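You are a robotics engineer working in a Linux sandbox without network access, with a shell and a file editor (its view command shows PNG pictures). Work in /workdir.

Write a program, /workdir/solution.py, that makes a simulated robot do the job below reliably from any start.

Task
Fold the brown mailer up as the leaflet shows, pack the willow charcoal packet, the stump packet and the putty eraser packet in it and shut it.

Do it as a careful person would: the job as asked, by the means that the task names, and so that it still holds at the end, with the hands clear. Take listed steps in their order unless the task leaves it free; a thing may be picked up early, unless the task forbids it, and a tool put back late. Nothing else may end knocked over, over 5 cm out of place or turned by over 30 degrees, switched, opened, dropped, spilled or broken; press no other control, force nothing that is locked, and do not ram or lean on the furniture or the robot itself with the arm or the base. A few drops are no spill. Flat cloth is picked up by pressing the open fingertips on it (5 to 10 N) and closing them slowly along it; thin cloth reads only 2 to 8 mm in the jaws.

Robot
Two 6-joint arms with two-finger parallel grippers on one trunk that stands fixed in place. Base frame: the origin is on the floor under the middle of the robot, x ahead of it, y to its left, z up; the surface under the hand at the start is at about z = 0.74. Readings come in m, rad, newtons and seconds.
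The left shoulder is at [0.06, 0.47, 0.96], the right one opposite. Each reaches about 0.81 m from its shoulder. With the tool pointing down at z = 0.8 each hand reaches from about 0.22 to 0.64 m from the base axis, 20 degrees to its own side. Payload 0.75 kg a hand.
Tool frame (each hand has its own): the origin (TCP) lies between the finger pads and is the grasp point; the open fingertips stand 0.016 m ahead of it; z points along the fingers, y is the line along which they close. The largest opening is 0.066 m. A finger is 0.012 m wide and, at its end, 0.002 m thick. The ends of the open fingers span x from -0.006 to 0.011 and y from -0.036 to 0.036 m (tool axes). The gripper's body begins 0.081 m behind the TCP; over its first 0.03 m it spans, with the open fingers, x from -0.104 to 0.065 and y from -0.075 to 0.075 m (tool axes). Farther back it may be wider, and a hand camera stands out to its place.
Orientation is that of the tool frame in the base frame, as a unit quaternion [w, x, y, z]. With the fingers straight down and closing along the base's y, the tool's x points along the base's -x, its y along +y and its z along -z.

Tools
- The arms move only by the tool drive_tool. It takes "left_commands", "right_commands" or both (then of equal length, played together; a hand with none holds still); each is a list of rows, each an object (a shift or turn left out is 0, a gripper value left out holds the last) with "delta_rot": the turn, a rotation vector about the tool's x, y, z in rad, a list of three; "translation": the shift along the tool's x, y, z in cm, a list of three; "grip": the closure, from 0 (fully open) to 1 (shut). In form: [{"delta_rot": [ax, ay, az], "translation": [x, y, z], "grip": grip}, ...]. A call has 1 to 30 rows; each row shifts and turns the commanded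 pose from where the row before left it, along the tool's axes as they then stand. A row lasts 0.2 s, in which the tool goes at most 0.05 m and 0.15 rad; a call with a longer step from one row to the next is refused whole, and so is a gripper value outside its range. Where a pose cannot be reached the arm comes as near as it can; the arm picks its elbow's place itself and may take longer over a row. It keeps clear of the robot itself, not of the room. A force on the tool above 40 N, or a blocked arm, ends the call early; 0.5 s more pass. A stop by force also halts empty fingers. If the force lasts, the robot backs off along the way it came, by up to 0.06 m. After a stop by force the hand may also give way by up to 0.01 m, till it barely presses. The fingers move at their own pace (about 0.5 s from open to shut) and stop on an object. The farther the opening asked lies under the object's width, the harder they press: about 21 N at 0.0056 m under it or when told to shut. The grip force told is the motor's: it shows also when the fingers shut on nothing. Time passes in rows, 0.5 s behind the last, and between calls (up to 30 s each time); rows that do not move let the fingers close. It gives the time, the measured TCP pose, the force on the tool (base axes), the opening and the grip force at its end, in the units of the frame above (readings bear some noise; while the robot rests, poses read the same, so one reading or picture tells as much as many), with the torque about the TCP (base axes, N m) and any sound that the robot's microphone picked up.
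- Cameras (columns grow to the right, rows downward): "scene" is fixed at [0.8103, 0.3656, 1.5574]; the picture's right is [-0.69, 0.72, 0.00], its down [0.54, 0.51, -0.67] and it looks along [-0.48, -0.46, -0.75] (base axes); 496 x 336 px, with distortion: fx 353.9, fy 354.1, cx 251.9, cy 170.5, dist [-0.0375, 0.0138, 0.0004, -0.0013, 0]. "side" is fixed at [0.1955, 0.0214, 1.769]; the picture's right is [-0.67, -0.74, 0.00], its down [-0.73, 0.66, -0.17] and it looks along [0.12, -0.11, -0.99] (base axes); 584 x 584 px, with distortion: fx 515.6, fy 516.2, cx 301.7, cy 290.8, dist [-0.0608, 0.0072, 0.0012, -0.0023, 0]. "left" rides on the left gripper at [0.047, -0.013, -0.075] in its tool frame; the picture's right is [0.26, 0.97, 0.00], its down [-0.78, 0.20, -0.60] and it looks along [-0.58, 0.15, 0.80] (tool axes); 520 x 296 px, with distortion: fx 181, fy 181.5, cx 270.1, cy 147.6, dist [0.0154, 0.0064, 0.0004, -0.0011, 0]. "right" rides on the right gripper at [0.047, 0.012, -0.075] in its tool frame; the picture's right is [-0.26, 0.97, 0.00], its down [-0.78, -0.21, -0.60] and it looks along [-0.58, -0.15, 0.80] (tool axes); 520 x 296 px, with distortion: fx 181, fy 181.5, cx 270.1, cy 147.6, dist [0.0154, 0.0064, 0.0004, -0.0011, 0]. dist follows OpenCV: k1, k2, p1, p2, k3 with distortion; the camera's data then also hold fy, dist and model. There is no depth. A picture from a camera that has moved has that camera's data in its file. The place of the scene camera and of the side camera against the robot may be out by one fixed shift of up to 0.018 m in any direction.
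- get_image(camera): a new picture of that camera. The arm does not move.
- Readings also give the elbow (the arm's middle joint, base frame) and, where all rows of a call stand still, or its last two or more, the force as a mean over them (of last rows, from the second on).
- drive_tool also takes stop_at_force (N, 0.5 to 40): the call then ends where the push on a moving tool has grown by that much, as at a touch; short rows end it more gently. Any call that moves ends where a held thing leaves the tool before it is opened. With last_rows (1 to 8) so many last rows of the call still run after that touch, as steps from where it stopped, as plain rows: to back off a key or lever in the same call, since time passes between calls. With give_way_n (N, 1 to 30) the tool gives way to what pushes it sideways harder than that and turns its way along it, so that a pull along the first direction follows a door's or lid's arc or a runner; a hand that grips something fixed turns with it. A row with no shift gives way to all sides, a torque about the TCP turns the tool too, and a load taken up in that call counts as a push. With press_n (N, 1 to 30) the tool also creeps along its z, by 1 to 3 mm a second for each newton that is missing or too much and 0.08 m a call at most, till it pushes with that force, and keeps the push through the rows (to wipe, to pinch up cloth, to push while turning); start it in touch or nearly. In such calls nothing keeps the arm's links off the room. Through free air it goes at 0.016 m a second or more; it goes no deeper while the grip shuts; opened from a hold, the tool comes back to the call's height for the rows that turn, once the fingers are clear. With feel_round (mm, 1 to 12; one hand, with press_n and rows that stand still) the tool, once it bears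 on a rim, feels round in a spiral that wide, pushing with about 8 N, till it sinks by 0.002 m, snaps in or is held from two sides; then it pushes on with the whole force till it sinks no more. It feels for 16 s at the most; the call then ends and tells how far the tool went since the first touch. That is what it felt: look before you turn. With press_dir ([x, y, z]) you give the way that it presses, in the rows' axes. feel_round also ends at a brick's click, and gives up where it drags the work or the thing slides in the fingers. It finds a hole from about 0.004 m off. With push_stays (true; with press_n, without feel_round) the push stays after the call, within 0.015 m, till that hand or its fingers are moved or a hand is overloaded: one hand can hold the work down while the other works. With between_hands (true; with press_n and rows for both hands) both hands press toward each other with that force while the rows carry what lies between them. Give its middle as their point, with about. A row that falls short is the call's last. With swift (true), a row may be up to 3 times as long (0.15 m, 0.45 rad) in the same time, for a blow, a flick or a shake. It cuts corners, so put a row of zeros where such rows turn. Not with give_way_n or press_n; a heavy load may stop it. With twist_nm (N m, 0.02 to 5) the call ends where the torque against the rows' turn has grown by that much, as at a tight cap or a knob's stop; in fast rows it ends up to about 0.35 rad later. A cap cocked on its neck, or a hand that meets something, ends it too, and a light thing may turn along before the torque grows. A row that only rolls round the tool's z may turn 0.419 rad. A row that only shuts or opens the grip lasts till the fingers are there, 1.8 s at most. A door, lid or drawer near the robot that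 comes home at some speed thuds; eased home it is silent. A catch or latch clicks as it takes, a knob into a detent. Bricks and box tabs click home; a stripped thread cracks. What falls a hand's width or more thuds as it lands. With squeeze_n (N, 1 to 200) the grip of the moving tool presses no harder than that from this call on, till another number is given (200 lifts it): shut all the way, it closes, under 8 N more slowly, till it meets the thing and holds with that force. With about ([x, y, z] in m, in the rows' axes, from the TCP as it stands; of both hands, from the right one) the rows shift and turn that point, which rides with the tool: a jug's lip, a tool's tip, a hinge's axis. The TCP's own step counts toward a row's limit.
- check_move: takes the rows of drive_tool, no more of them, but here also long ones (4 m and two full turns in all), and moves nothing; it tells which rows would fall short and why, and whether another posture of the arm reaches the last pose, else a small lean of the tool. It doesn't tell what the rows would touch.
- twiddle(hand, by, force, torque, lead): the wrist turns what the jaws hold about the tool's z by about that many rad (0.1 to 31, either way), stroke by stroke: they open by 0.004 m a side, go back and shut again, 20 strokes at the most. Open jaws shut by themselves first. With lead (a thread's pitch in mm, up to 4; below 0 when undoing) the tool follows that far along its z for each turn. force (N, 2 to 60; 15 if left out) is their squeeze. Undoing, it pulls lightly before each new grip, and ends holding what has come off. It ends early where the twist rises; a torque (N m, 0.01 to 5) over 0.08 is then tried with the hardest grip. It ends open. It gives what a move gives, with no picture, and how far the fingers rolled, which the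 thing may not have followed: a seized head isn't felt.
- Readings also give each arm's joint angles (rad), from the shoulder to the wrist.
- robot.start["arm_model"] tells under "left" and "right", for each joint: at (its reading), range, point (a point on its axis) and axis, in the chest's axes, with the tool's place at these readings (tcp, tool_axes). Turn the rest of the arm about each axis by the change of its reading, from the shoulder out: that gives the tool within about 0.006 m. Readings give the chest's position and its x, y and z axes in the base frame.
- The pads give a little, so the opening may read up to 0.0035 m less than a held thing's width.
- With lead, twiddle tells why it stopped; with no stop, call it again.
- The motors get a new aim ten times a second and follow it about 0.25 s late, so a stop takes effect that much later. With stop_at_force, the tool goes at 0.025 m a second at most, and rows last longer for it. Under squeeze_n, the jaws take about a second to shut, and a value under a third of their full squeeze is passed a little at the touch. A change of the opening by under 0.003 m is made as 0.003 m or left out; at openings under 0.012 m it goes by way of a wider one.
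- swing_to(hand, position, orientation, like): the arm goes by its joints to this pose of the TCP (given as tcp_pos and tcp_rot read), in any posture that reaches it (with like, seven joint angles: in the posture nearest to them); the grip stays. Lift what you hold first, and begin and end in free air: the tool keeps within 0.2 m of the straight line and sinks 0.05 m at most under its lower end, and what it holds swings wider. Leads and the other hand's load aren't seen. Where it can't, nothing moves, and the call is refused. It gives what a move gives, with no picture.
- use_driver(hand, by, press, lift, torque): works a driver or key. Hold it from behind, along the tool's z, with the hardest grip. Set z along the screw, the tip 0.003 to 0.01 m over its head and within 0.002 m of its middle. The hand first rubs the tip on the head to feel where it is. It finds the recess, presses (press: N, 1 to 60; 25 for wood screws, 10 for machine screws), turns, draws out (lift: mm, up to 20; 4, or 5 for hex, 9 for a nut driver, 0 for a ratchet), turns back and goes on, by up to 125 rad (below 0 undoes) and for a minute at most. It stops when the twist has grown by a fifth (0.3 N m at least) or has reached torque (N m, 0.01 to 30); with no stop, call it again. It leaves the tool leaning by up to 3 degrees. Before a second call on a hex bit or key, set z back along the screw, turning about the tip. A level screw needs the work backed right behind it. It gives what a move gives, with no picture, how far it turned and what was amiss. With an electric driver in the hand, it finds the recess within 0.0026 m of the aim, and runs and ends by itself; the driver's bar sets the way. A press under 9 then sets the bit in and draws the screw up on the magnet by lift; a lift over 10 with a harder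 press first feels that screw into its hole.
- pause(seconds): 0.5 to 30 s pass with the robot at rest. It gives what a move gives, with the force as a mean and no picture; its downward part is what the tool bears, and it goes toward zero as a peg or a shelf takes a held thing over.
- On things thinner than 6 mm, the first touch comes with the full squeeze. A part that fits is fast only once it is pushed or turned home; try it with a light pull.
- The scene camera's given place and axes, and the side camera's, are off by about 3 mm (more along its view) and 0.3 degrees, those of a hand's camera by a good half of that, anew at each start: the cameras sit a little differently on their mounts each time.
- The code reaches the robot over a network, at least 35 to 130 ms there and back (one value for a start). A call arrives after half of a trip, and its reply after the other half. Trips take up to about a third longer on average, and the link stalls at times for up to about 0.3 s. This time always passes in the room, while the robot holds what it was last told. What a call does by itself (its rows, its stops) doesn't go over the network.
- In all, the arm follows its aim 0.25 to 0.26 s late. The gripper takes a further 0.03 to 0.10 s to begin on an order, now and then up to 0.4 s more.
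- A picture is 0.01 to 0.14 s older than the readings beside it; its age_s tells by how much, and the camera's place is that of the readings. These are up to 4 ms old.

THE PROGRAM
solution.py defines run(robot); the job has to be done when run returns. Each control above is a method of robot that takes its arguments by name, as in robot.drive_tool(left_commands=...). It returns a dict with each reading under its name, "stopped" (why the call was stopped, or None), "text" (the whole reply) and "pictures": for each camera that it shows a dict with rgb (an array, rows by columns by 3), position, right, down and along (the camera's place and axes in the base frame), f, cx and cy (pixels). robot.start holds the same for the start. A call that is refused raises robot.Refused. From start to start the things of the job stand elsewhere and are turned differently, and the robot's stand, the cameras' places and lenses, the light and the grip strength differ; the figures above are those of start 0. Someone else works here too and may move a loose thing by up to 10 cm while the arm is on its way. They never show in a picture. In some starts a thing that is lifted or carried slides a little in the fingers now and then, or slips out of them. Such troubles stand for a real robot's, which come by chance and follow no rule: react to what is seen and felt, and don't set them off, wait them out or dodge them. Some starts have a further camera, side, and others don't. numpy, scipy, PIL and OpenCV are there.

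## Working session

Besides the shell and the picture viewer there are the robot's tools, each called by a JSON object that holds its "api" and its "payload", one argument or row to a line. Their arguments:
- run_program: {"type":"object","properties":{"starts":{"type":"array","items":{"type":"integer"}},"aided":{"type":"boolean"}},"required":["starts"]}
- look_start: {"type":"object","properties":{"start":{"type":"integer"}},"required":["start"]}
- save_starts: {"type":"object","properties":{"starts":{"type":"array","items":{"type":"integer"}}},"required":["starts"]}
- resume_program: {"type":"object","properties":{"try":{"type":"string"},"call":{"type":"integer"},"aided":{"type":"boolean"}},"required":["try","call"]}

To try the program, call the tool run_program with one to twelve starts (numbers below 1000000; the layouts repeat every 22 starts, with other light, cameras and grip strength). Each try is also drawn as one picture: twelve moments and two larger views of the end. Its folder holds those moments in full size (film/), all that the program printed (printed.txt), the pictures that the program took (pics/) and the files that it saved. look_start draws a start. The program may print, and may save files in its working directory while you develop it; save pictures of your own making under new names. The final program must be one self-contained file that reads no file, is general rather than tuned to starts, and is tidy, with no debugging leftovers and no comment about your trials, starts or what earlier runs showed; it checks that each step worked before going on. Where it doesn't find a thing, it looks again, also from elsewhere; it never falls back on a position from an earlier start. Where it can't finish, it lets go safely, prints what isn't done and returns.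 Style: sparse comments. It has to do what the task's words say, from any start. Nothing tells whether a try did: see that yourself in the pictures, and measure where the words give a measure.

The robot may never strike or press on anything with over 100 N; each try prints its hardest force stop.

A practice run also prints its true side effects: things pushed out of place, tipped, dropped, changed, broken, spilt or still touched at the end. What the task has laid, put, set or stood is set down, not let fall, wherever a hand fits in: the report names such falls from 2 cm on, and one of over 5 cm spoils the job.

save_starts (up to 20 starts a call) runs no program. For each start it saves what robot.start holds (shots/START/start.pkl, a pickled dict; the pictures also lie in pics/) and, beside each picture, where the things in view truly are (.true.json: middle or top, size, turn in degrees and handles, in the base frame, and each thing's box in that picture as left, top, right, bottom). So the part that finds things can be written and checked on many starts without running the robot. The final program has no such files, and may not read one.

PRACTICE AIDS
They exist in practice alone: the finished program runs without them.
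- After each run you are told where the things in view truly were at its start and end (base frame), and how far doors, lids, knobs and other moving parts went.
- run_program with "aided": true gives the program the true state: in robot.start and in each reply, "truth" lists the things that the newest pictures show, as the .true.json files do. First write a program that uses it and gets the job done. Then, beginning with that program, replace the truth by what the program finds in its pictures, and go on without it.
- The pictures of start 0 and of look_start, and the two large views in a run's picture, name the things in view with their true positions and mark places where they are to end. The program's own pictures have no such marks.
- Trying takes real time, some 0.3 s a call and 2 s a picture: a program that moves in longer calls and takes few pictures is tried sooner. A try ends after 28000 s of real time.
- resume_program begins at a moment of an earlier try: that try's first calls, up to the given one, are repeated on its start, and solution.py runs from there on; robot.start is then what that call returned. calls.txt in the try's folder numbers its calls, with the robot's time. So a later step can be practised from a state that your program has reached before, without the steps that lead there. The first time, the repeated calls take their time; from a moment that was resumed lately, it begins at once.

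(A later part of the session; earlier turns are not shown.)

```bash
cd /workdir && ls && wc -l src/*.py dev/*.py
```

```text
dev
old
pics
runs
shots
solution.py
src
start0
v
   260 src/core.py
   254 src/job.py
   118 src/model.py
   114 src/plan.py
   212 src/see.py
   365 src/steps.py
    36 dev/blank.py
    14 dev/cal1.py
    24 dev/cal2.py
    26 dev/cal3.py
    27 dev/cam.py
    91 dev/dry.py
    32 dev/feas.py
   113 dev/harness.py
    29 dev/kin.py
   127 dev/lib.py
    14 dev/mont.py
    31 dev/opt.py
    39 dev/pinch.py
     7 dev/plans.py
    40 dev/search.py
    18 dev/servo1.py
    20 dev/servo2.py
    36 dev/study.py
     7 dev/truth.py
    13 dev/vis.py
  2067 total
```

```bash
cd /workdir && cat src/core.py src/model.py
```

```text
from functools import partial

import cv2
import numpy as np
from scipy.ndimage import gaussian_filter, map_coordinates
from scipy.optimize import least_squares
from scipy.spatial import cKDTree
from scipy.spatial.transform import Rotation

# Lengths are in mm, angles in degrees, except joint angles (rad).
TABLE = 740.0
UP = np.array([0.0, 0.0, 1.0])
OPEN = 66.0
FINGERTIP = np.array([4.0, 0.0, 16.0])
UPPER_ARM, ELBOW_SKEW, FOREARM, HAND = 305.85, 0.19595, 300.0, 199.7
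FLANGE = np.array([[0.0, 0, 1], [0, 1, 0], [-1, 0, 0]])


class Trouble(Exception):
    pass


def turn(vector):
    return Rotation.from_rotvec(vector).as_matrix()


def turn_of(matrix):
    return Rotation.from_matrix(matrix).as_rotvec()


def spin(axis, angle):
    c, s, i, j = np.cos(angle), np.sin(angle), (axis + 1) % 3, (axis + 2) % 3
    R = np.zeros(np.shape(angle) + (3, 3))
    R[..., axis, axis], R[..., i, i], R[..., j, j], R[..., j, i], R[..., i, j] = 1, c, c, s, -s
    return R


rx, ry, rz = (partial(spin, axis) for axis in range(3))


def cos(degrees):
    return np.cos(np.radians(degrees))


def sin(degrees):
    return np.sin(np.radians(degrees))


def wrap(degrees, period=360):
    return (degrees + period / 2) % period - period / 2


def length(vectors):
    return np.linalg.norm(vectors, axis=-1)


def apply(R, vectors):
    return (R @ vectors[..., None])[..., 0]


def grid(*axes):
    return np.stack(np.meshgrid(*axes, indexing="ij"), -1).reshape(-1, len(axes))


def block(*spans, step=25):
    return grid(*[np.linspace(a, b, 2 + int((b - a) / step)) for a, b in spans])


def lean(azimuth, tilt, roll=0, skew=0):
    """Fingers tilted from straight down toward azimuth, and by skew to its left; roll 0 has the camera below."""
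    azimuth, tilt, roll, skew = np.radians([azimuth, tilt, roll, skew])
    return rz(azimuth) @ ry(-tilt) @ rx(skew) @ np.diag([-1.0, 1, -1]) @ rz(roll)


def toward(R, way):
    """The unit vector along the jaws' line that points most nearly along way."""
    return R[:, 1] * np.sign(R[:, 1] @ way)


def fingers(opening):
    """Points on the two fingers, in the tool's axes from the point between the fingertips."""
    sections = ((0, -7, 7, 0, 2), (25, -14, 14, 2, 14), (50, -21, 20, 3, 28), (75, -28, 27, 5, 30))
    return [np.array([(x, s * (opening / 2 + y), -back) for back, x0, x1, y0, y1 in sections
                      for x in (x0, x1) for y in (y0, y1)]) for s in (1, -1)]


class Arm:
    """One arm, with its calibration. A pose is the point between the fingertips and the tool's orientation."""

    def __init__(self, robot, name):
        self.robot, self.name, self.other = robot, name, None
        self.side = s = 1 if name == "left" else -1
        self.shoulder = np.array([60.0, 470.0 * s, 960.0])
        self.body = [block((-39, 21), (-75, 75), (-130, -97)), block((-36, 28), (-36, 36), (-230, -130), step=40),
                     block((-114, -59), (-25, 25), (-165, -100)), block((26, 61), (-13 * s - 18, -13 * s + 18), (-118, -88))]
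        self.offsets, self.shift, self.mount = np.zeros(6), np.zeros(3), np.zeros(6)
        self.opening, self.holds, self.raised, self.clicks = OPEN, None, 0, 0
        self.heading, self.pressing = np.zeros(6), False
        self.read(robot.start)
        self.sync()

    def read(self, reply):
        j, s = reply[self.name + "_joint angles"], -self.side
        self.q = np.array([s * j[0], j[1], j[3], s * j[4], j[5], s * j[6]])
        self.rounding = 1000 * np.array(reply[self.name + "_tcp_pos"]) - self.forward(self.q)[0]
        self.width = 1000 * reply[self.name + "_gripper_width"]

    def call(self, control, **arguments):
        reply = getattr(self.robot, control)(**arguments)
        self.read(reply)
        self.other.read(reply)
        self.clicks += "click" in reply["text"]
        return reply

    def sync(self):
        self.q_aim, self.bias = self.q.copy(), np.zeros(6)
        self.q_sent = self.q + self.lag(self.q)

    def anchor(self):
        """After a move through free air: takes up what is left between the hand and its aim."""
        self.q_aim, self.bias = self.q.copy(), self.q_sent - self.q - self.lag(self.q)

    def links(self, q):
        """The elbow, the wrist and the tool's orientation."""
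        q = np.asarray(q).T
        upper = rz(q[0]) @ ry(q[1])
        fore = upper @ ry(q[2] - np.pi / 2)
        elbow = self.shoulder + upper @ ry(ELBOW_SKEW)[:, 2] * UPPER_ARM
        return elbow, elbow + fore[..., 0] * FOREARM, fore @ rx(q[3]) @ ry(q[4]) @ rx(q[5]) @ FLANGE

    def hand(self, opening):
        return np.vstack(self.body + fingers(opening))

    def cloud(self, q, opening):
        """Points on the hand and along the forearm, and how far the arm stands out round each."""
        (p, R), (elbow, wrist, _), hand = self.pose(q), self.links(q + self.offsets), self.hand(opening)
        forearm = np.linspace(elbow, wrist, 7, axis=-2) + self.shift
        points = np.concatenate([hand @ np.swapaxes(R, -1, -2) + p[..., None, :], forearm], -2)
        return points, np.r_[np.zeros(len(hand)), np.full(7, 38)]

    def forward(self, q):
        _, wrist, R = self.links(q)
        return wrist + R[..., 2] * HAND, R

    def pose(self, q):
        p, R = self.forward(q + self.offsets)
        return p + self.shift + R @ FINGERTIP, R

    def now(self):
        p, R = self.pose(self.q)
        return p + self.rounding, R

    def aim(self):
        return self.pose(self.q_aim)

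    def solve(self, p, R):
        """The joints for these poses, and how far they are inside the arm's limits."""
        w = p - self.shift - R @ (FINGERTIP + UP * HAND) - self.shoulder
        span = length(w)
        d = np.clip(span, 10, 605)
        q0 = np.arctan2(w[..., 1], w[..., 0])
        q1 = np.arccos(w[..., 2] / span) - ELBOW_SKEW - np.arccos((UPPER_ARM ** 2 + d * d - FOREARM ** 2) / (2 * UPPER_ARM * d))
        q2 = np.pi + ELBOW_SKEW - np.arccos((UPPER_ARM ** 2 + FOREARM ** 2 - d * d) / (2 * UPPER_ARM * FOREARM))
        M = ry(np.pi / 2 - q1 - q2) @ rz(-q0) @ R @ FLANGE.T
        q = np.stack([q0, q1, q2, np.arctan2(M[..., 1, 0], -M[..., 2, 0]), np.arccos(np.clip(M[..., 0, 0], -1, 1)),
                      np.arctan2(M[..., 0, 1], M[..., 0, 2])], -1) - self.offsets
        a = np.degrees(np.moveaxis(q, -1, 0))
        return q, np.min([599 - span, (span - 160) / 2, 3 * (69.3 - a[1]), 174 - abs(a[3]), a[4] - 7, 125 - a[4], 174 - abs(a[5])], 0)

    def joints(self, p, R):
        q, slack = self.solve(p, R)
        if slack < 0:
            raise Trouble(f"the {self.name} arm cannot reach {np.round(p)}")
        return q

    def softness(self, p):
        """By how far the hand has to aim into the table at p to press with about 5 N."""
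        return (length((p - self.shoulder)[:2]) / 240) ** 2

    def lag(self, q):
        """What friction and sag take from each joint, by the way it last went."""
        elbow, wrist = UPPER_ARM * np.sin(q[1] + ELBOW_SKEW) / 1000, FOREARM * np.sin(q[1] + q[2]) / 1000
        rising = np.array([2, 0.5 - 31 * elbow, 11 - 52 * wrist, 4.5, 2.6, 1])
        falling = np.array([-2, -14.5 - 93 * elbow, 3 - 80 * wrist, -4.5, -7.3, -1])
        return (rising + falling + self.heading * (rising - falling)) / 2000

    def rows(self, q, opening):
        """The rows that bring the joints to q: one, or two where one would be too long."""
        self.heading = np.clip(self.heading + (q - self.q_aim) / 0.001, -1, 1)
        if self.pressing:
            self.heading[1] = 1
        start, self.q_aim, self.q_sent = self.q_sent, q, q + self.lag(q) + self.bias
        for count in (2, 3):
            p, R = self.forward(np.linspace(start, self.q_sent, count))
            back = np.swapaxes(R[:-1], 1, 2)
            shifts, turns = apply(back, np.diff(p, axis=0)), turn_of(back @ R[1:])
            if length(shifts).max() < 49 and length(turns).max() < 0.148:
                break
        rows = [{"translation": (shift / 10).tolist(), "delta_rot": twist.tolist()} for shift, twist in zip(shifts, turns)]
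        if opening != self.opening:
            self.opening = opening
            rows[0]["grip"] = float(np.clip(1 - opening / OPEN, 0, 1))
        return rows

    def drive(self, joints, opening=None, **options):
        ahead = list(zip(joints, np.broadcast_to(self.opening if opening is None else opening, len(joints))))
        while ahead:
            rows = []
            while ahead and len(rows) < 29:
                rows += self.rows(*ahead.pop(0))
            reply = self.call("drive_tool", **{self.name + "_commands": rows}, **options)
            (p, R), (p_aim, R_aim) = self.now(), self.aim()
            if reply["stopped"] or length(p - p_aim) > 25 or length(turn_of(R.T @ R_aim)) > 0.15:
                self.sync()
                raise Trouble(f"the {self.name} arm was held up: {reply['stopped']}")

    def play(self, poses, opening=None, **options):
        """One row for each pose."""
        joints = [self.joints(*pose) for pose in poses]
        if np.abs(np.diff([self.q_aim] + joints, axis=0)).max() > 0.7:
            raise Trouble(f"the {self.name} wrist would have to flip")
        self.drive(joints, opening, **options)

    def move(self, *way, step=25.0, opening=None, **options):
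        """Straight lines through the poses of way, at step mm a row."""
        (p0, R0), poses = self.aim(), []
        for p, R in way:
            twist = turn_of(R0.T @ R)
            n = int(max(1, np.ceil(length(p - p0) / step - 1e-3), np.ceil(length(twist) / 0.11)))
            poses += [(p0 + (p - p0) * k / n, R0 @ turn(twist * k / n)) for k in range(1, n + 1)]
            p0, R0 = p, R
        self.play(poses, opening, **options)

    def arc(self, way):
        """The rows that lead through the poses of way by the joints."""
        q0, joints = self.q_aim, []
        for pose in way:
            q = self.joints(*pose)
            p, R = self.forward(np.linspace(q0, q, 21))
            pace = max(length(np.diff(p, axis=0)).max() / 36, length(turn_of(np.swapaxes(R[:-1], 1, 2) @ R[1:])).max() / 0.125)
            joints += list(np.linspace(q0, q, 1 + int(np.ceil(max(20 * pace, np.abs(q - q0).max() / 0.25, 1))))[1:])
            q0 = q
        return np.array(joints)

    def jaws(self, opening, squeeze=200, rows=3):
        self.drive([self.q_aim] * rows, opening, squeeze_n=squeeze)

    def settle(self, within=1.0):
        """Takes out what friction has left between the hand and its aim."""
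        p_aim = self.aim()[0]
        for _ in range(3):
            p, R = self.now()
            if length(p - p_aim) < within:
                break
            self.anchor()
            self.drive([self.joints(p_aim - self.rounding, R)] * 2)

    def wait(self, seconds):
        for _ in range(int(np.ceil(seconds / 30))):
            self.call("pause", seconds=seconds / np.ceil(seconds / 30))
from core import *

# The blank, flat: u runs from the front wall to the lid, v to the left. Each panel has its
# parent, a point on its crease, the way in which it leaves that crease, and its outline.
CARD = 2.8


def both_halves(half):
    return half + [(u, -v) for u, v in half[::-1]]


def side_panels(name, s):
    ear = [(55, 85), (55, 133), (96, 133), (110.5, 110), (111, 85)]
    wing = [(118, 77.1), (118, 82), (125, 98), (137, 113), (150, 125), (162, 131.7), (187.7, 131.7), (207.5, 77.1)]
    return {f"{name} {panel}": (parent, (0, s * outline[0][1]), (0, s), [(u, s * v) for u, v in outline])
            for panel, parent, outline in (
                ("front ear", "front", [(-u, v) for u, v in ear]),
                ("back ear", "back", ear),
                ("wing", "lid", wing),
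                ("outer", "base", [(-53, 88.3), (-53, 151.25), (53, 151.25), (53, 88.3)]),
                ("top", name + " outer", [(-51, 151.25), (-51, 158.1), (51, 158.1), (51, 151.25)]),
                ("inner", name + " top", [(-49, 158.1), (-46.5, 220), (46.5, 220), (49, 158.1)]))}


PANELS = {
    "base": (None, (0, 0), (1, 0), both_halves([(-51.5, 88.3), (51.5, 88.3)])),
    "front": ("base", (-51.5, 0), (-1, 0), both_halves([(-115, 85), (-51.5, 85)])),
    "back": ("base", (51.5, 0), (1, 0), both_halves([(51.5, 85), (114.5, 85)])),
    "lid": ("back", (114.5, 0), (1, 0), both_halves([(114.5, 77.1), (214.3, 77.1)])),
    "tuck": ("lid", (214.3, 0), (1, 0), both_halves([(214.3, 72.3), (252, 72.3), (262, 69.6), (269, 62.3), (272, 52)])),
    **side_panels("left", 1), **side_panels("right", -1),
}
CORNER = np.array([118, 226])


def chart_blank():
    """Which panel covers each mm of the blank; and points along all edges, with panel and outward normal."""
    chart, edges = np.full((394, 453), -1, np.int32), []
    for i, (_, _, _, outline) in enumerate(PANELS.values()):
        outline = np.array(outline, np.float32)
        cv2.fillPoly(chart, [np.int32(np.round(outline + CORNER)[:, ::-1])], i)
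        sense = np.sign(cv2.contourArea(outline, True))
        for a, b in zip(outline, np.roll(outline, -1, 0)):
            n, along = int(length(b - a) / 5), (b - a) / length(b - a)
            edges += [(i, *(a + (b - a) * (k + 0.5) / n), 0, sense * along[1], -sense * along[0], 0) for k in range(n)]
    edges = np.array(edges)
    return chart, edges[:, 0].astype(int), edges[:, 1:4], edges[:, 4:]


CHART, EDGE_PANEL, EDGE_POINT, EDGE_NORMAL = chart_blank()


class Mailer:
    """Where the blank's base lies and how far each crease is folded."""

    def __init__(self, x, y, yaw, angles=None):
        self.x, self.y, self.yaw = self.place = np.array([x, y, yaw], float)
        self.angles = dict.fromkeys(PANELS, 0.0) if angles is None else dict(angles)
        self.axes = rz(np.radians(yaw))

    def folded(self, angles):
        return Mailer(*self.place, {**self.angles, **angles})

    def moved(self, place):
        return Mailer(*place, self.angles)

    def at(self, u, v, z=0.0):
        return np.array([self.x, self.y, TABLE]) + self.axes @ [u, v, z]

    def local(self, p):
        return (p - self.at(0, 0)) @ self.axes

    def lean(self, azimuth, tilt, roll=0, skew=0, side=1):
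        return self.axes @ lean(side * azimuth, tilt, side * roll, side * skew)

    def frame(self, panel, known=None):
        """(R, t): the panel's point (u, v) of the flat blank, h over its middle plane, is at R (u, v, h) + t."""
        parent, pivot, out, _ = PANELS[panel]
        if parent is None:
            return self.axes, self.at(0, 0, CARD / 2)
        R, t = known[parent] if known else self.frame(parent)
        angle, pivot = np.radians(self.angles[panel]), np.array([*pivot, 0.0])
        fold = ry(-angle * out[0]) if out[0] else rx(angle * out[1])
        return R @ fold, t + R @ (pivot - fold @ pivot)

    def frames(self):
        known = {}
        for panel in PANELS:
            known[panel] = self.frame(panel, known)
        return [np.array(part) for part in zip(*known.values())]

    def on(self, panel, u, v, h=0.0):
        R, t = self.frame(panel)
        return R @ [u, v, h] + t

    def edges(self):
        R, t = self.frames()
        return apply(R[EDGE_PANEL], EDGE_POINT) + t[EDGE_PANEL]

    def surface(self, step):
        cells = grid(*[np.arange(step // 2, n, step) for n in CHART.shape])
        panel = CHART[tuple(cells.T)]
        (R, t), cells, panel = self.frames(), cells[panel >= 0], panel[panel >= 0]
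        return apply(R[panel][..., :2], cells - CORNER) + t[panel]

    def hit(self, origin, rays):
        """The panel that each ray meets first (-1 for none), and how far along."""
        R, t = self.frames()
        start, way = (origin - t)[:, None] @ R, rays @ R
        depth = -start[..., 2] / np.where(way[..., 2] == 0, 1e-9, way[..., 2])
        cell = np.clip(start[..., :2] + depth[..., None] * way[..., :2] + CORNER + 0.5, 0, np.array(CHART.shape) - 1).astype(int)
        depth[(CHART[cell[..., 0], cell[..., 1]] != np.arange(len(R))[:, None]) | (depth <= 0)] = 1e6
        return np.where(depth.min(0) < 1e6, depth.argmin(0), -1), depth.min(0)


def spring_back(fold):
    """The angle at which a crease stays after a fold."""
    return max(0.0, 0.535 * (fold - 10.5))
```

```bash
cd /workdir && cat src/steps.py
```

```text
from model import *

# How each hand is held for a step: azimuth, tilt and roll as for the left side of the blank;
# for "roll" the roll, skew and place along the wall; for a hold the tilt and roll.
ATTITUDE = {
    "left": {"front ear": (-90, 45, 90), "back ear": (-75, 55, 90), "side": (-90, 42, -90), "roll": (90, 13, -4),
             "front": (40, 180), "lid": (65, 180)},
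    "right": {"front ear": (-100, 35, 60), "back ear": (-75, 55, 90), "side": (-90, 42, -90), "roll": (90, 18, -8),
              "front": (42, 0), "back": (70, 0), "lid": (70, 180)},
}
HOLDS = {"front": (-96.5, 50, 40), "back": (95.5, 70, 85), "lid": (172, 50, 100)}
# Place (u, v), skew and roll of the grip on an ear, with its wall flat and with its wall raised.
LOW_GRIP = {"back": (80, 113, 25, -90), "front": (78, 113, 10, -90)}
HIGH_GRIP = {"back": (87, 108, 39, 90), "front": (87, 108, 42, -90)}
CREASING = 90


class Steps:
    """The moves that fold and pack the mailer, each from where the model has it."""

    def note(self, *a, **k): pass
    tips = tab = note

    def expect(self, angles):
        self.box = self.box.folded(angles)

    def rise(self, arm, height=120, back=0):
        p, R = arm.aim()
        p = p - R[:, 2] * back
        arm.move((p, R), (np.r_[p[:2], max(p[2], TABLE + height)], R))

    def lift(self, holder, height):
        p, R = holder.aim()
        holder.move((p + UP * (height - holder.raised), R), step=6)
        holder.raised = height

    def drag(self, shift):
        """Slides the flat blank with both fingertips on its base."""
        arm, box = self.left, self.box
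        p, R = box.at(-20, 40), box.lean(0, 0)
        depth = 3 * arm.softness(p)
        self.travel(arm, (p + UP * 70, R), OPEN)
        arm.move((p + UP * 12, R))
        arm.anchor()
        arm.move((p - UP * depth, R), step=3)
        arm.move((p - UP * depth + shift, R), step=10)
        self.box = box.moved(box.place + 0.7 * shift)
        self.rise(arm)

    def pinch_ear(self, wall, tilt=2.4):
        """Starts the fold of a left ear that lies flat: one fingertip at its edge, the other on top, just past its crease."""
        arm, box = self.left, self.box
        R, inward = box.lean(-90, tilt, -90), -box.axes[:, 1]
        p = box.at(76 if wall == "back" else -76, 107.5)
        depth = 2.6 * arm.softness(p)
        self.travel(arm, (p + UP * 50, R), 58)
        arm.pressing = True
        arm.move((p + UP * 25, R), (p + UP * 8, R), step=9)
        arm.anchor()
        arm.move((p + UP * 0.3, R), step=3)
        p[2] = arm.now()[0][2] - depth
        arm.move((p, R), step=3)
        arm.jaws(0, squeeze=7, rows=1)
        self.tips("squeezed")
        width, tip = arm.width, np.r_[arm.now()[0][:2], p[2] + 1] + toward(R, inward) * arm.width / 2

        def turned(a, lift=0):
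            R = box.lean(-90, -a, -90)
            return tip + UP * lift - toward(R, inward) * width / 2, R

        top = max(a for a in range(40, 56, 5) if a == 40 or arm.solve(*turned(a))[1] > 3)
        arm.play([turned(a) for a in (*np.arange(1 - tilt, 4), 6, *range(10, top + 1, 5))])
        self.tips("turned")
        arm.pressing = False
        arm.play([turned(top, depth + 1), turned(top - 2, depth + 6)], [0, OPEN])
        arm.move(turned(top - 8, depth + 16), turned(20, 50), turned(10, 85), step=15)
        self.expect({f"left {wall} ear": spring_back(top + 6)})

    def on_ear(self, wall, angle, ear_angle, u, v, skew, roll):
        R, t = self.box.folded({wall: angle, f"left {wall} ear": ear_angle}).frame(f"left {wall} ear")
        g = 1 if wall == "back" else -1
        return R @ [g * u, v, 0] + t, R @ lean(-90 - g * skew, 90, roll)

    def take_ear(self, wall, angle=45, grip=None):
        """Takes the wall's left ear by its faces, which brings it to angle."""
        arm, ear = self.left, f"left {wall} ear"
        p, R = self.on_ear(wall, self.box.angles[wall], angle, *(grip or LOW_GRIP[wall]))
        astride = p + toward(R, UP) * 36 * sin(self.box.angles[ear] - angle)
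        astride[2] = max(astride[2], TABLE + 10.5)
        self.travel(arm, (astride - R[:, 2] * 60 + UP * 15, R), 22)
        arm.move((astride - R[:, 2] * 42, R))
        arm.anchor()
        arm.move((astride, R), step=8)
        self.tips("astride")
        arm.jaws(0, rows=1)
        arm.move((p, R), step=3)
        arm.holds, arm.raised = ear, 0
        self.expect({ear: angle})
        self.note("ear held")

    def drop_ear(self):
        arm = self.left
        arm.jaws(30, rows=1)
        ear, arm.holds, (p, R) = arm.holds, None, arm.aim()
        p = p - toward(R, UP) * 5
        arm.move((p - R[:, 2] * 40, R), (p - R[:, 2] * 60 + self.box.axes[:, 1] * 50 + UP * 30, R))
        self.expect({ear: 25})

    def raise_wall(self, wall):
        """Turns the wall part of the way up by the ear that the left hand holds."""
        top = 84 if wall == "back" else 46
        way = np.r_[np.linspace(0, top, 13)[1:], np.linspace(top, spring_back(top), 7)[1:]]
        self.left.move(*[self.on_ear(wall, a, 45, *LOW_GRIP[wall]) for a in way], step=15)
        self.expect({wall: spring_back(top - 6)})
        self.drop_ear()

    def fold_wall(self, wall, dwell=0):
        """Lays the wall right over by its left ear, so that it springs back to upright."""
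        arm, ear, grip = self.left, f"left {wall} ear", HIGH_GRIP[wall]

        def bent(a):
            return np.interp(a, [0, 30, 60, 100, 155], [50, 40, 30, 0, -30])

        def grasp(a):
            p, R = self.on_ear(wall, a, bent(a), *grip)
            return p - UP * np.interp(a, [30, 90], [0, 1.5]), R

        start = self.box.angles[wall]
        self.take_ear(wall, bent(start), grip)
        arm.move(*[grasp(a) for a in np.linspace(start, 152, 24)[1:]], step=15)
        arm.wait(dwell)
        self.note("over")
        arm.move(*[grasp(a) for a in np.linspace(152, 90, 11)[1:]], step=15)
        arm.jaws(30, rows=1)
        arm.holds, (p, R) = None, arm.aim()
        arm.move((p - R[:, 2] * 40, R), (p - R[:, 2] * 60 + self.box.axes[:, 1] * 76, R))
        self.expect({wall: 85, ear: 0})

    def hold(self, arm, panel):
        """Takes the front wall from above, or the back wall or the lid from the side, by its faces."""
        (tilt, roll), (u, v, depth), (R, t) = ATTITUDE[arm.name][panel], HOLDS[panel], self.box.frame(panel)
        p, R = R @ [u, v * arm.side, 0] + t, R @ ry(np.sign(u) * np.pi / 2) @ lean(-90 * arm.side, tilt, roll * arm.side)
        self.travel(arm, (p - R[:, 2] * (depth + 20) + UP * 50, R), 44)
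        arm.move((p - R[:, 2] * depth, R))
        arm.anchor()
        arm.move((p, R), step=15)
        arm.jaws(0, rows=4)
        arm.holds, arm.raised = panel, 0

    def let_go(self, arm):
        arm.jaws(36)
        (p, R), depth = arm.aim(), HOLDS[arm.holds][2]
        arm.holds = None
        arm.move((p - R[:, 2] * depth, R), (p - R[:, 2] * (depth + 20) + UP * 50, R))

    def carry(self, arm, place=None, angle=None):
        """Slides the box over the table, or turns the held panel, with the arm that holds it."""
        box, panel, (p, R), way = self.box, arm.holds, arm.aim(), []
        p, arm.raised = p - UP * arm.raised, 0
        R0, t0 = box.frame(panel)
        new = np.r_[box.place if place is None else place, box.angles[panel] if angle is None else angle]
        for *place, angle in np.linspace(np.r_[box.place, box.angles[panel]], new, 9)[1:]:
            self.box = box.moved(place).folded({panel: angle})
            R1, t1 = self.box.frame(panel)
            way.append((R1 @ R0.T @ (p - t0) + t1, R1 @ R0.T @ R))
        arm.move(*way, step=10)

    def sweep_ear(self, arm, wall, dwell=CREASING):
        box, s = self.box, arm.side
        panel, g = f"{arm.name} {wall} ear", 1 if wall == "back" else -1
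        R = box.lean(*ATTITUDE[arm.name][wall + " ear"], side=s)

        def push(a):
            return box.folded({panel: a}).on(panel, g * np.interp(a, [50, 95], [80, 66]), s * 122, -4), R

        p = push(-25)[0]
        away, clear = box.axes @ [0, s * 70, 45], box.axes @ [0, s * 100, 85]
        self.travel(arm, (p + clear, R), 0)
        arm.move((p + away, R), (p + away / 4, R))
        arm.anchor()
        arm.move((p, R), *[push(a) for a in range(-15, 151, 11)], step=8)
        arm.wait(dwell)
        self.note("ear")
        arm.move(*[push(a) for a in range(140, 49, -15)], step=10)
        p = push(50)[0]
        arm.move((p + away, R), (p + clear, R))
        self.expect({panel: 85})

    def raise_side(self, arm):
        """The other hand lifts the box, so that a finger gets under the side's free edge and can turn it up."""
        box, s = self.box, arm.side
        inward, R = box.axes @ [0, -s, 0], box.lean(*ATTITUDE[arm.name]["side"], side=s)

        def hook(a, ahead=2.0):
            m = box.folded({arm.name + " outer": a})
            tip = m.on(arm.name + " inner", -25, s * 220, -1.4) + R[:, 2] * 22
            if a + box.angles[arm.name + " top"] + box.angles[arm.name + " inner"] > 48:
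                tip = m.on(arm.name + " inner", -25, s * 198, -1.4)
            return tip + inward * ahead + toward(R, inward) * 22 + UP * max(0, TABLE + 7 - tip[2]), R

        p = hook(0, -34)[0]
        self.travel(arm, (p + UP * 110, R), 44)
        self.lift(arm.other, 26)
        arm.move((p + UP * 14, R))
        arm.anchor()
        arm.move((p, R), step=5)
        self.tips("before", arm)
        arm.move(hook(0), hook(10), step=6)
        self.lift(arm.other, 0)
        arm.move(*[hook(a) for a in np.linspace(12, 96, 22)], step=10)
        self.note("side up")
        arm.move(*[hook(a) for a in range(88, 39, -8)], step=15)
        self.rise(arm, back=50)
        self.expect({arm.name + " outer": 42})

    def roll_side(self, arm):
        """One finger pushes the inner wall over and down, the other comes down outside, and the jaws close."""
        box, s = self.box, arm.side
        inward = box.axes @ [0, -s, 0]
        roll, skew, u = ATTITUDE[arm.name]["roll"]
        R = box.lean(-90, 0, roll, skew, side=s)

        def inner(p, opening=48):
            return p - toward(R, inward) * opening / 2, R

        def behind(a):
            return box.folded({arm.name + " outer": a}).on(arm.name + " inner", u, s * 200, -10)

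        start = box.angles[arm.name + " outer"]
        p = inner(behind(start) - inward * 34)[0]
        self.travel(arm, (p + UP * 70, R), 48)
        arm.move((p, R))
        arm.anchor()
        arm.move(*[inner(behind(a)) for a in np.linspace(start, 84, 8)], step=10)
        arm.move(*[inner(box.at(u, s * (85 + 39 * cos(a)), 65 + 37 * sin(a))) for a in range(100, 181, 10)], step=6)
        arm.move(inner(box.at(u, s * 46, 20)), inner(box.at(u, s * 46, 9)), step=6)
        self.tab("down", arm)
        gaps = np.arange(44, 15, -4)
        arm.play([inner(box.at(u, s * (92 - w), 9), w) for w in gaps], gaps, squeeze_n=15)
        p = box.at(u, s * 85.5, 9)
        arm.move((p, R), step=1, opening=0)
        arm.jaws(0, squeeze=21)
        self.tab("shut", arm)
        arm.jaws(0, squeeze=6, rows=1)
        arm.move(*[(p, box.lean(-90, -tilt, roll, skew, side=s)) for tilt in (3, 6, 9, 9)])
        self.tab("tilted", arm)
        arm.jaws(24, rows=1)
        self.tab("open", arm)
        self.expect({f"{arm.name} {panel}": 90 for panel in ("outer", "top", "inner", "front ear", "back ear")})
        arm.move((p - R[:, 2] * 40, R), (box.at(u, s * 85, 82), R))
        arm.jaws(0, rows=1)
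        arm.settle()
        arm.pressing = True
        arm.move((box.at(u, s * 84, 59), R), step=3)
        self.tab("pressed", arm)
        arm.pressing = False
        self.rise(arm, back=70)

    def bend_lid(self):
        """Bends the lid back, to make room for the hand."""
        arm, box = self.right, self.box
        R = box.lean(30, 40)

        def push(a):
            return box.folded({"lid": a}).on("lid", 190, -48, 3), R

        p = push(20)[0]
        self.travel(arm, (p - R[:, 2] * 70, R), 0)
        arm.move((p, R))
        arm.anchor()
        arm.move(*[push(a) for a in range(10, -86, -5)], step=12)
        self.note("lid back")
        arm.move(*[push(a) for a in range(-75, -14, 10)], (p - R[:, 2] * 70, R), step=15)
        self.expect({"lid": -40})

    def pick(self, p, R):
        arm = self.right
        self.travel(arm, (p + UP * 90, R), 62)
        arm.move((p + UP * 30, R))
        arm.anchor()
        arm.move((p, R), step=6)
        arm.jaws(0, squeeze=8, rows=1)
        arm.move((p + UP * 20, R), (p + UP * 75, R), step=15)

    def put(self, goal, R):
        arm, box, width = self.right, self.box, self.right.width
        over = np.r_[goal[:2], TABLE + 100]
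        self.travel(arm, (box.at(-15, -170, 115), R))
        arm.move((over, R), (over - UP * 15, R))
        arm.anchor()
        arm.move((goal + UP * 10, R), (goal, R), step=6)
        arm.settle(2)
        self.tips("down", arm)
        arm.jaws(width + 7, rows=2)
        arm.move((over + UP * 20, R), step=12)
        arm.move((box.at(-15, -150, 135), R))

    def fold_wing(self, arm, keep=False):
        """One finger sweeps the wing round while the other passes behind the lid; with keep, the jaws then hold both."""
        box, s = self.box, arm.side
        panel, (tilt, roll), F = arm.name + " wing", ATTITUDE[arm.name]["lid"], box.frame("lid")[0]
        R, forward = F @ ry(np.pi / 2) @ lean(-90 * s, tilt, roll * s), F[:, 2]

        def push(a):
            give = 30 * cos(min(a, 100)) * forward - 9 * s * sin(a) * F[:, 1]
            return box.folded({panel: a}).on(panel, 172, s * 117, -3) + give - forward * 30, R

        p = push(0)[0] - forward * 58
        self.travel(arm, (p - R[:, 2] * 60 + UP * 50, R), 60)
        arm.move((p - R[:, 2] * 40, R), (p, R))
        arm.anchor()
        arm.move(*[push(a) for a in range(0, 131, 10)], step=8)
        if keep:
            gaps = np.arange(56, 7, -4)
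            heights = np.minimum(gaps - 2, (gaps + 8) * 30 / 68)
            arm.play([(box.on("lid", 172, s * (77 - np.sqrt(36 ** 2 - n ** 2)), n - w / 2), R) for w, n in zip(gaps, heights)], gaps)
            arm.jaws(0, rows=2)
            arm.holds, arm.raised = "lid", 0
            self.expect({panel: 172})
        else:
            arm.move(push(143), step=8)
            arm.wait(30)
            self.note("wing")
            p = push(90)[0] + F[:, 1] * s * 40
            arm.move(push(125), push(110), (p, R), (p - R[:, 2] * 40 + UP * 50, R), step=12)
            self.expect({panel: 90})

    def fold_tuck(self):
        """One finger sweeps the tuck over and down, the other comes down behind the lid."""
        arm, box = self.left, self.box
        R, back = box.lean(-90, 0), box.axes[:, 0]

        def push(a):
            grip, give = box.on("lid", 172, 25), turn(-box.axes[:, 1] * np.radians(7 + 10 * cos(a)))
            return grip + give @ (box.folded({"tuck": a}).on("tuck", 256, 25, 6) - grip) + back * 30, R

        p = box.on("tuck", 256, 25, -30) + back * 30
        self.travel(arm, (p + UP * 70, R), 60)
        arm.move((p, R))
        arm.anchor()
        arm.move(*[push(a) for a in range(0, 121, 10)], step=8)
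        self.expect({"tuck": 120})
        gaps, p = np.arange(56, 39, -4), arm.aim()[0]
        arm.play([(p - back * (60 - w) / 2, R) for w in gaps], gaps)
        arm.holds, arm.raised = "lid", 0

    def shut_lid(self):
        """Lowers the lid between the jaws till the tuck is inside the front wall, then presses it home."""
        arm = self.left
        self.carry(arm, angle=64)
        self.note("tuck in")
        box, back = self.box, self.box.axes[:, 0]

        def press(a, w):
            R = box.lean(-90, 0, 0, np.interp(a, [64, 85], [29, 0]))
            return box.folded({"lid": a}).on("lid", 180, 25, -1.4) - toward(R, back) * w / 2, R

        arm.move(press(64, 40), step=8)
        steps = [(64, 48), (65, 56), (67, 66)] + [(a, 66) for a in range(70, 97, 3)]
        arm.pressing = True
        arm.play([press(a, w) for a, w in steps], [w for _, w in steps])
        self.note("pressed")
        arm.pressing, arm.holds = False, None
        self.rise(arm, 170)
        self.expect({"lid": 90, "tuck": 90, "right wing": 100})
```

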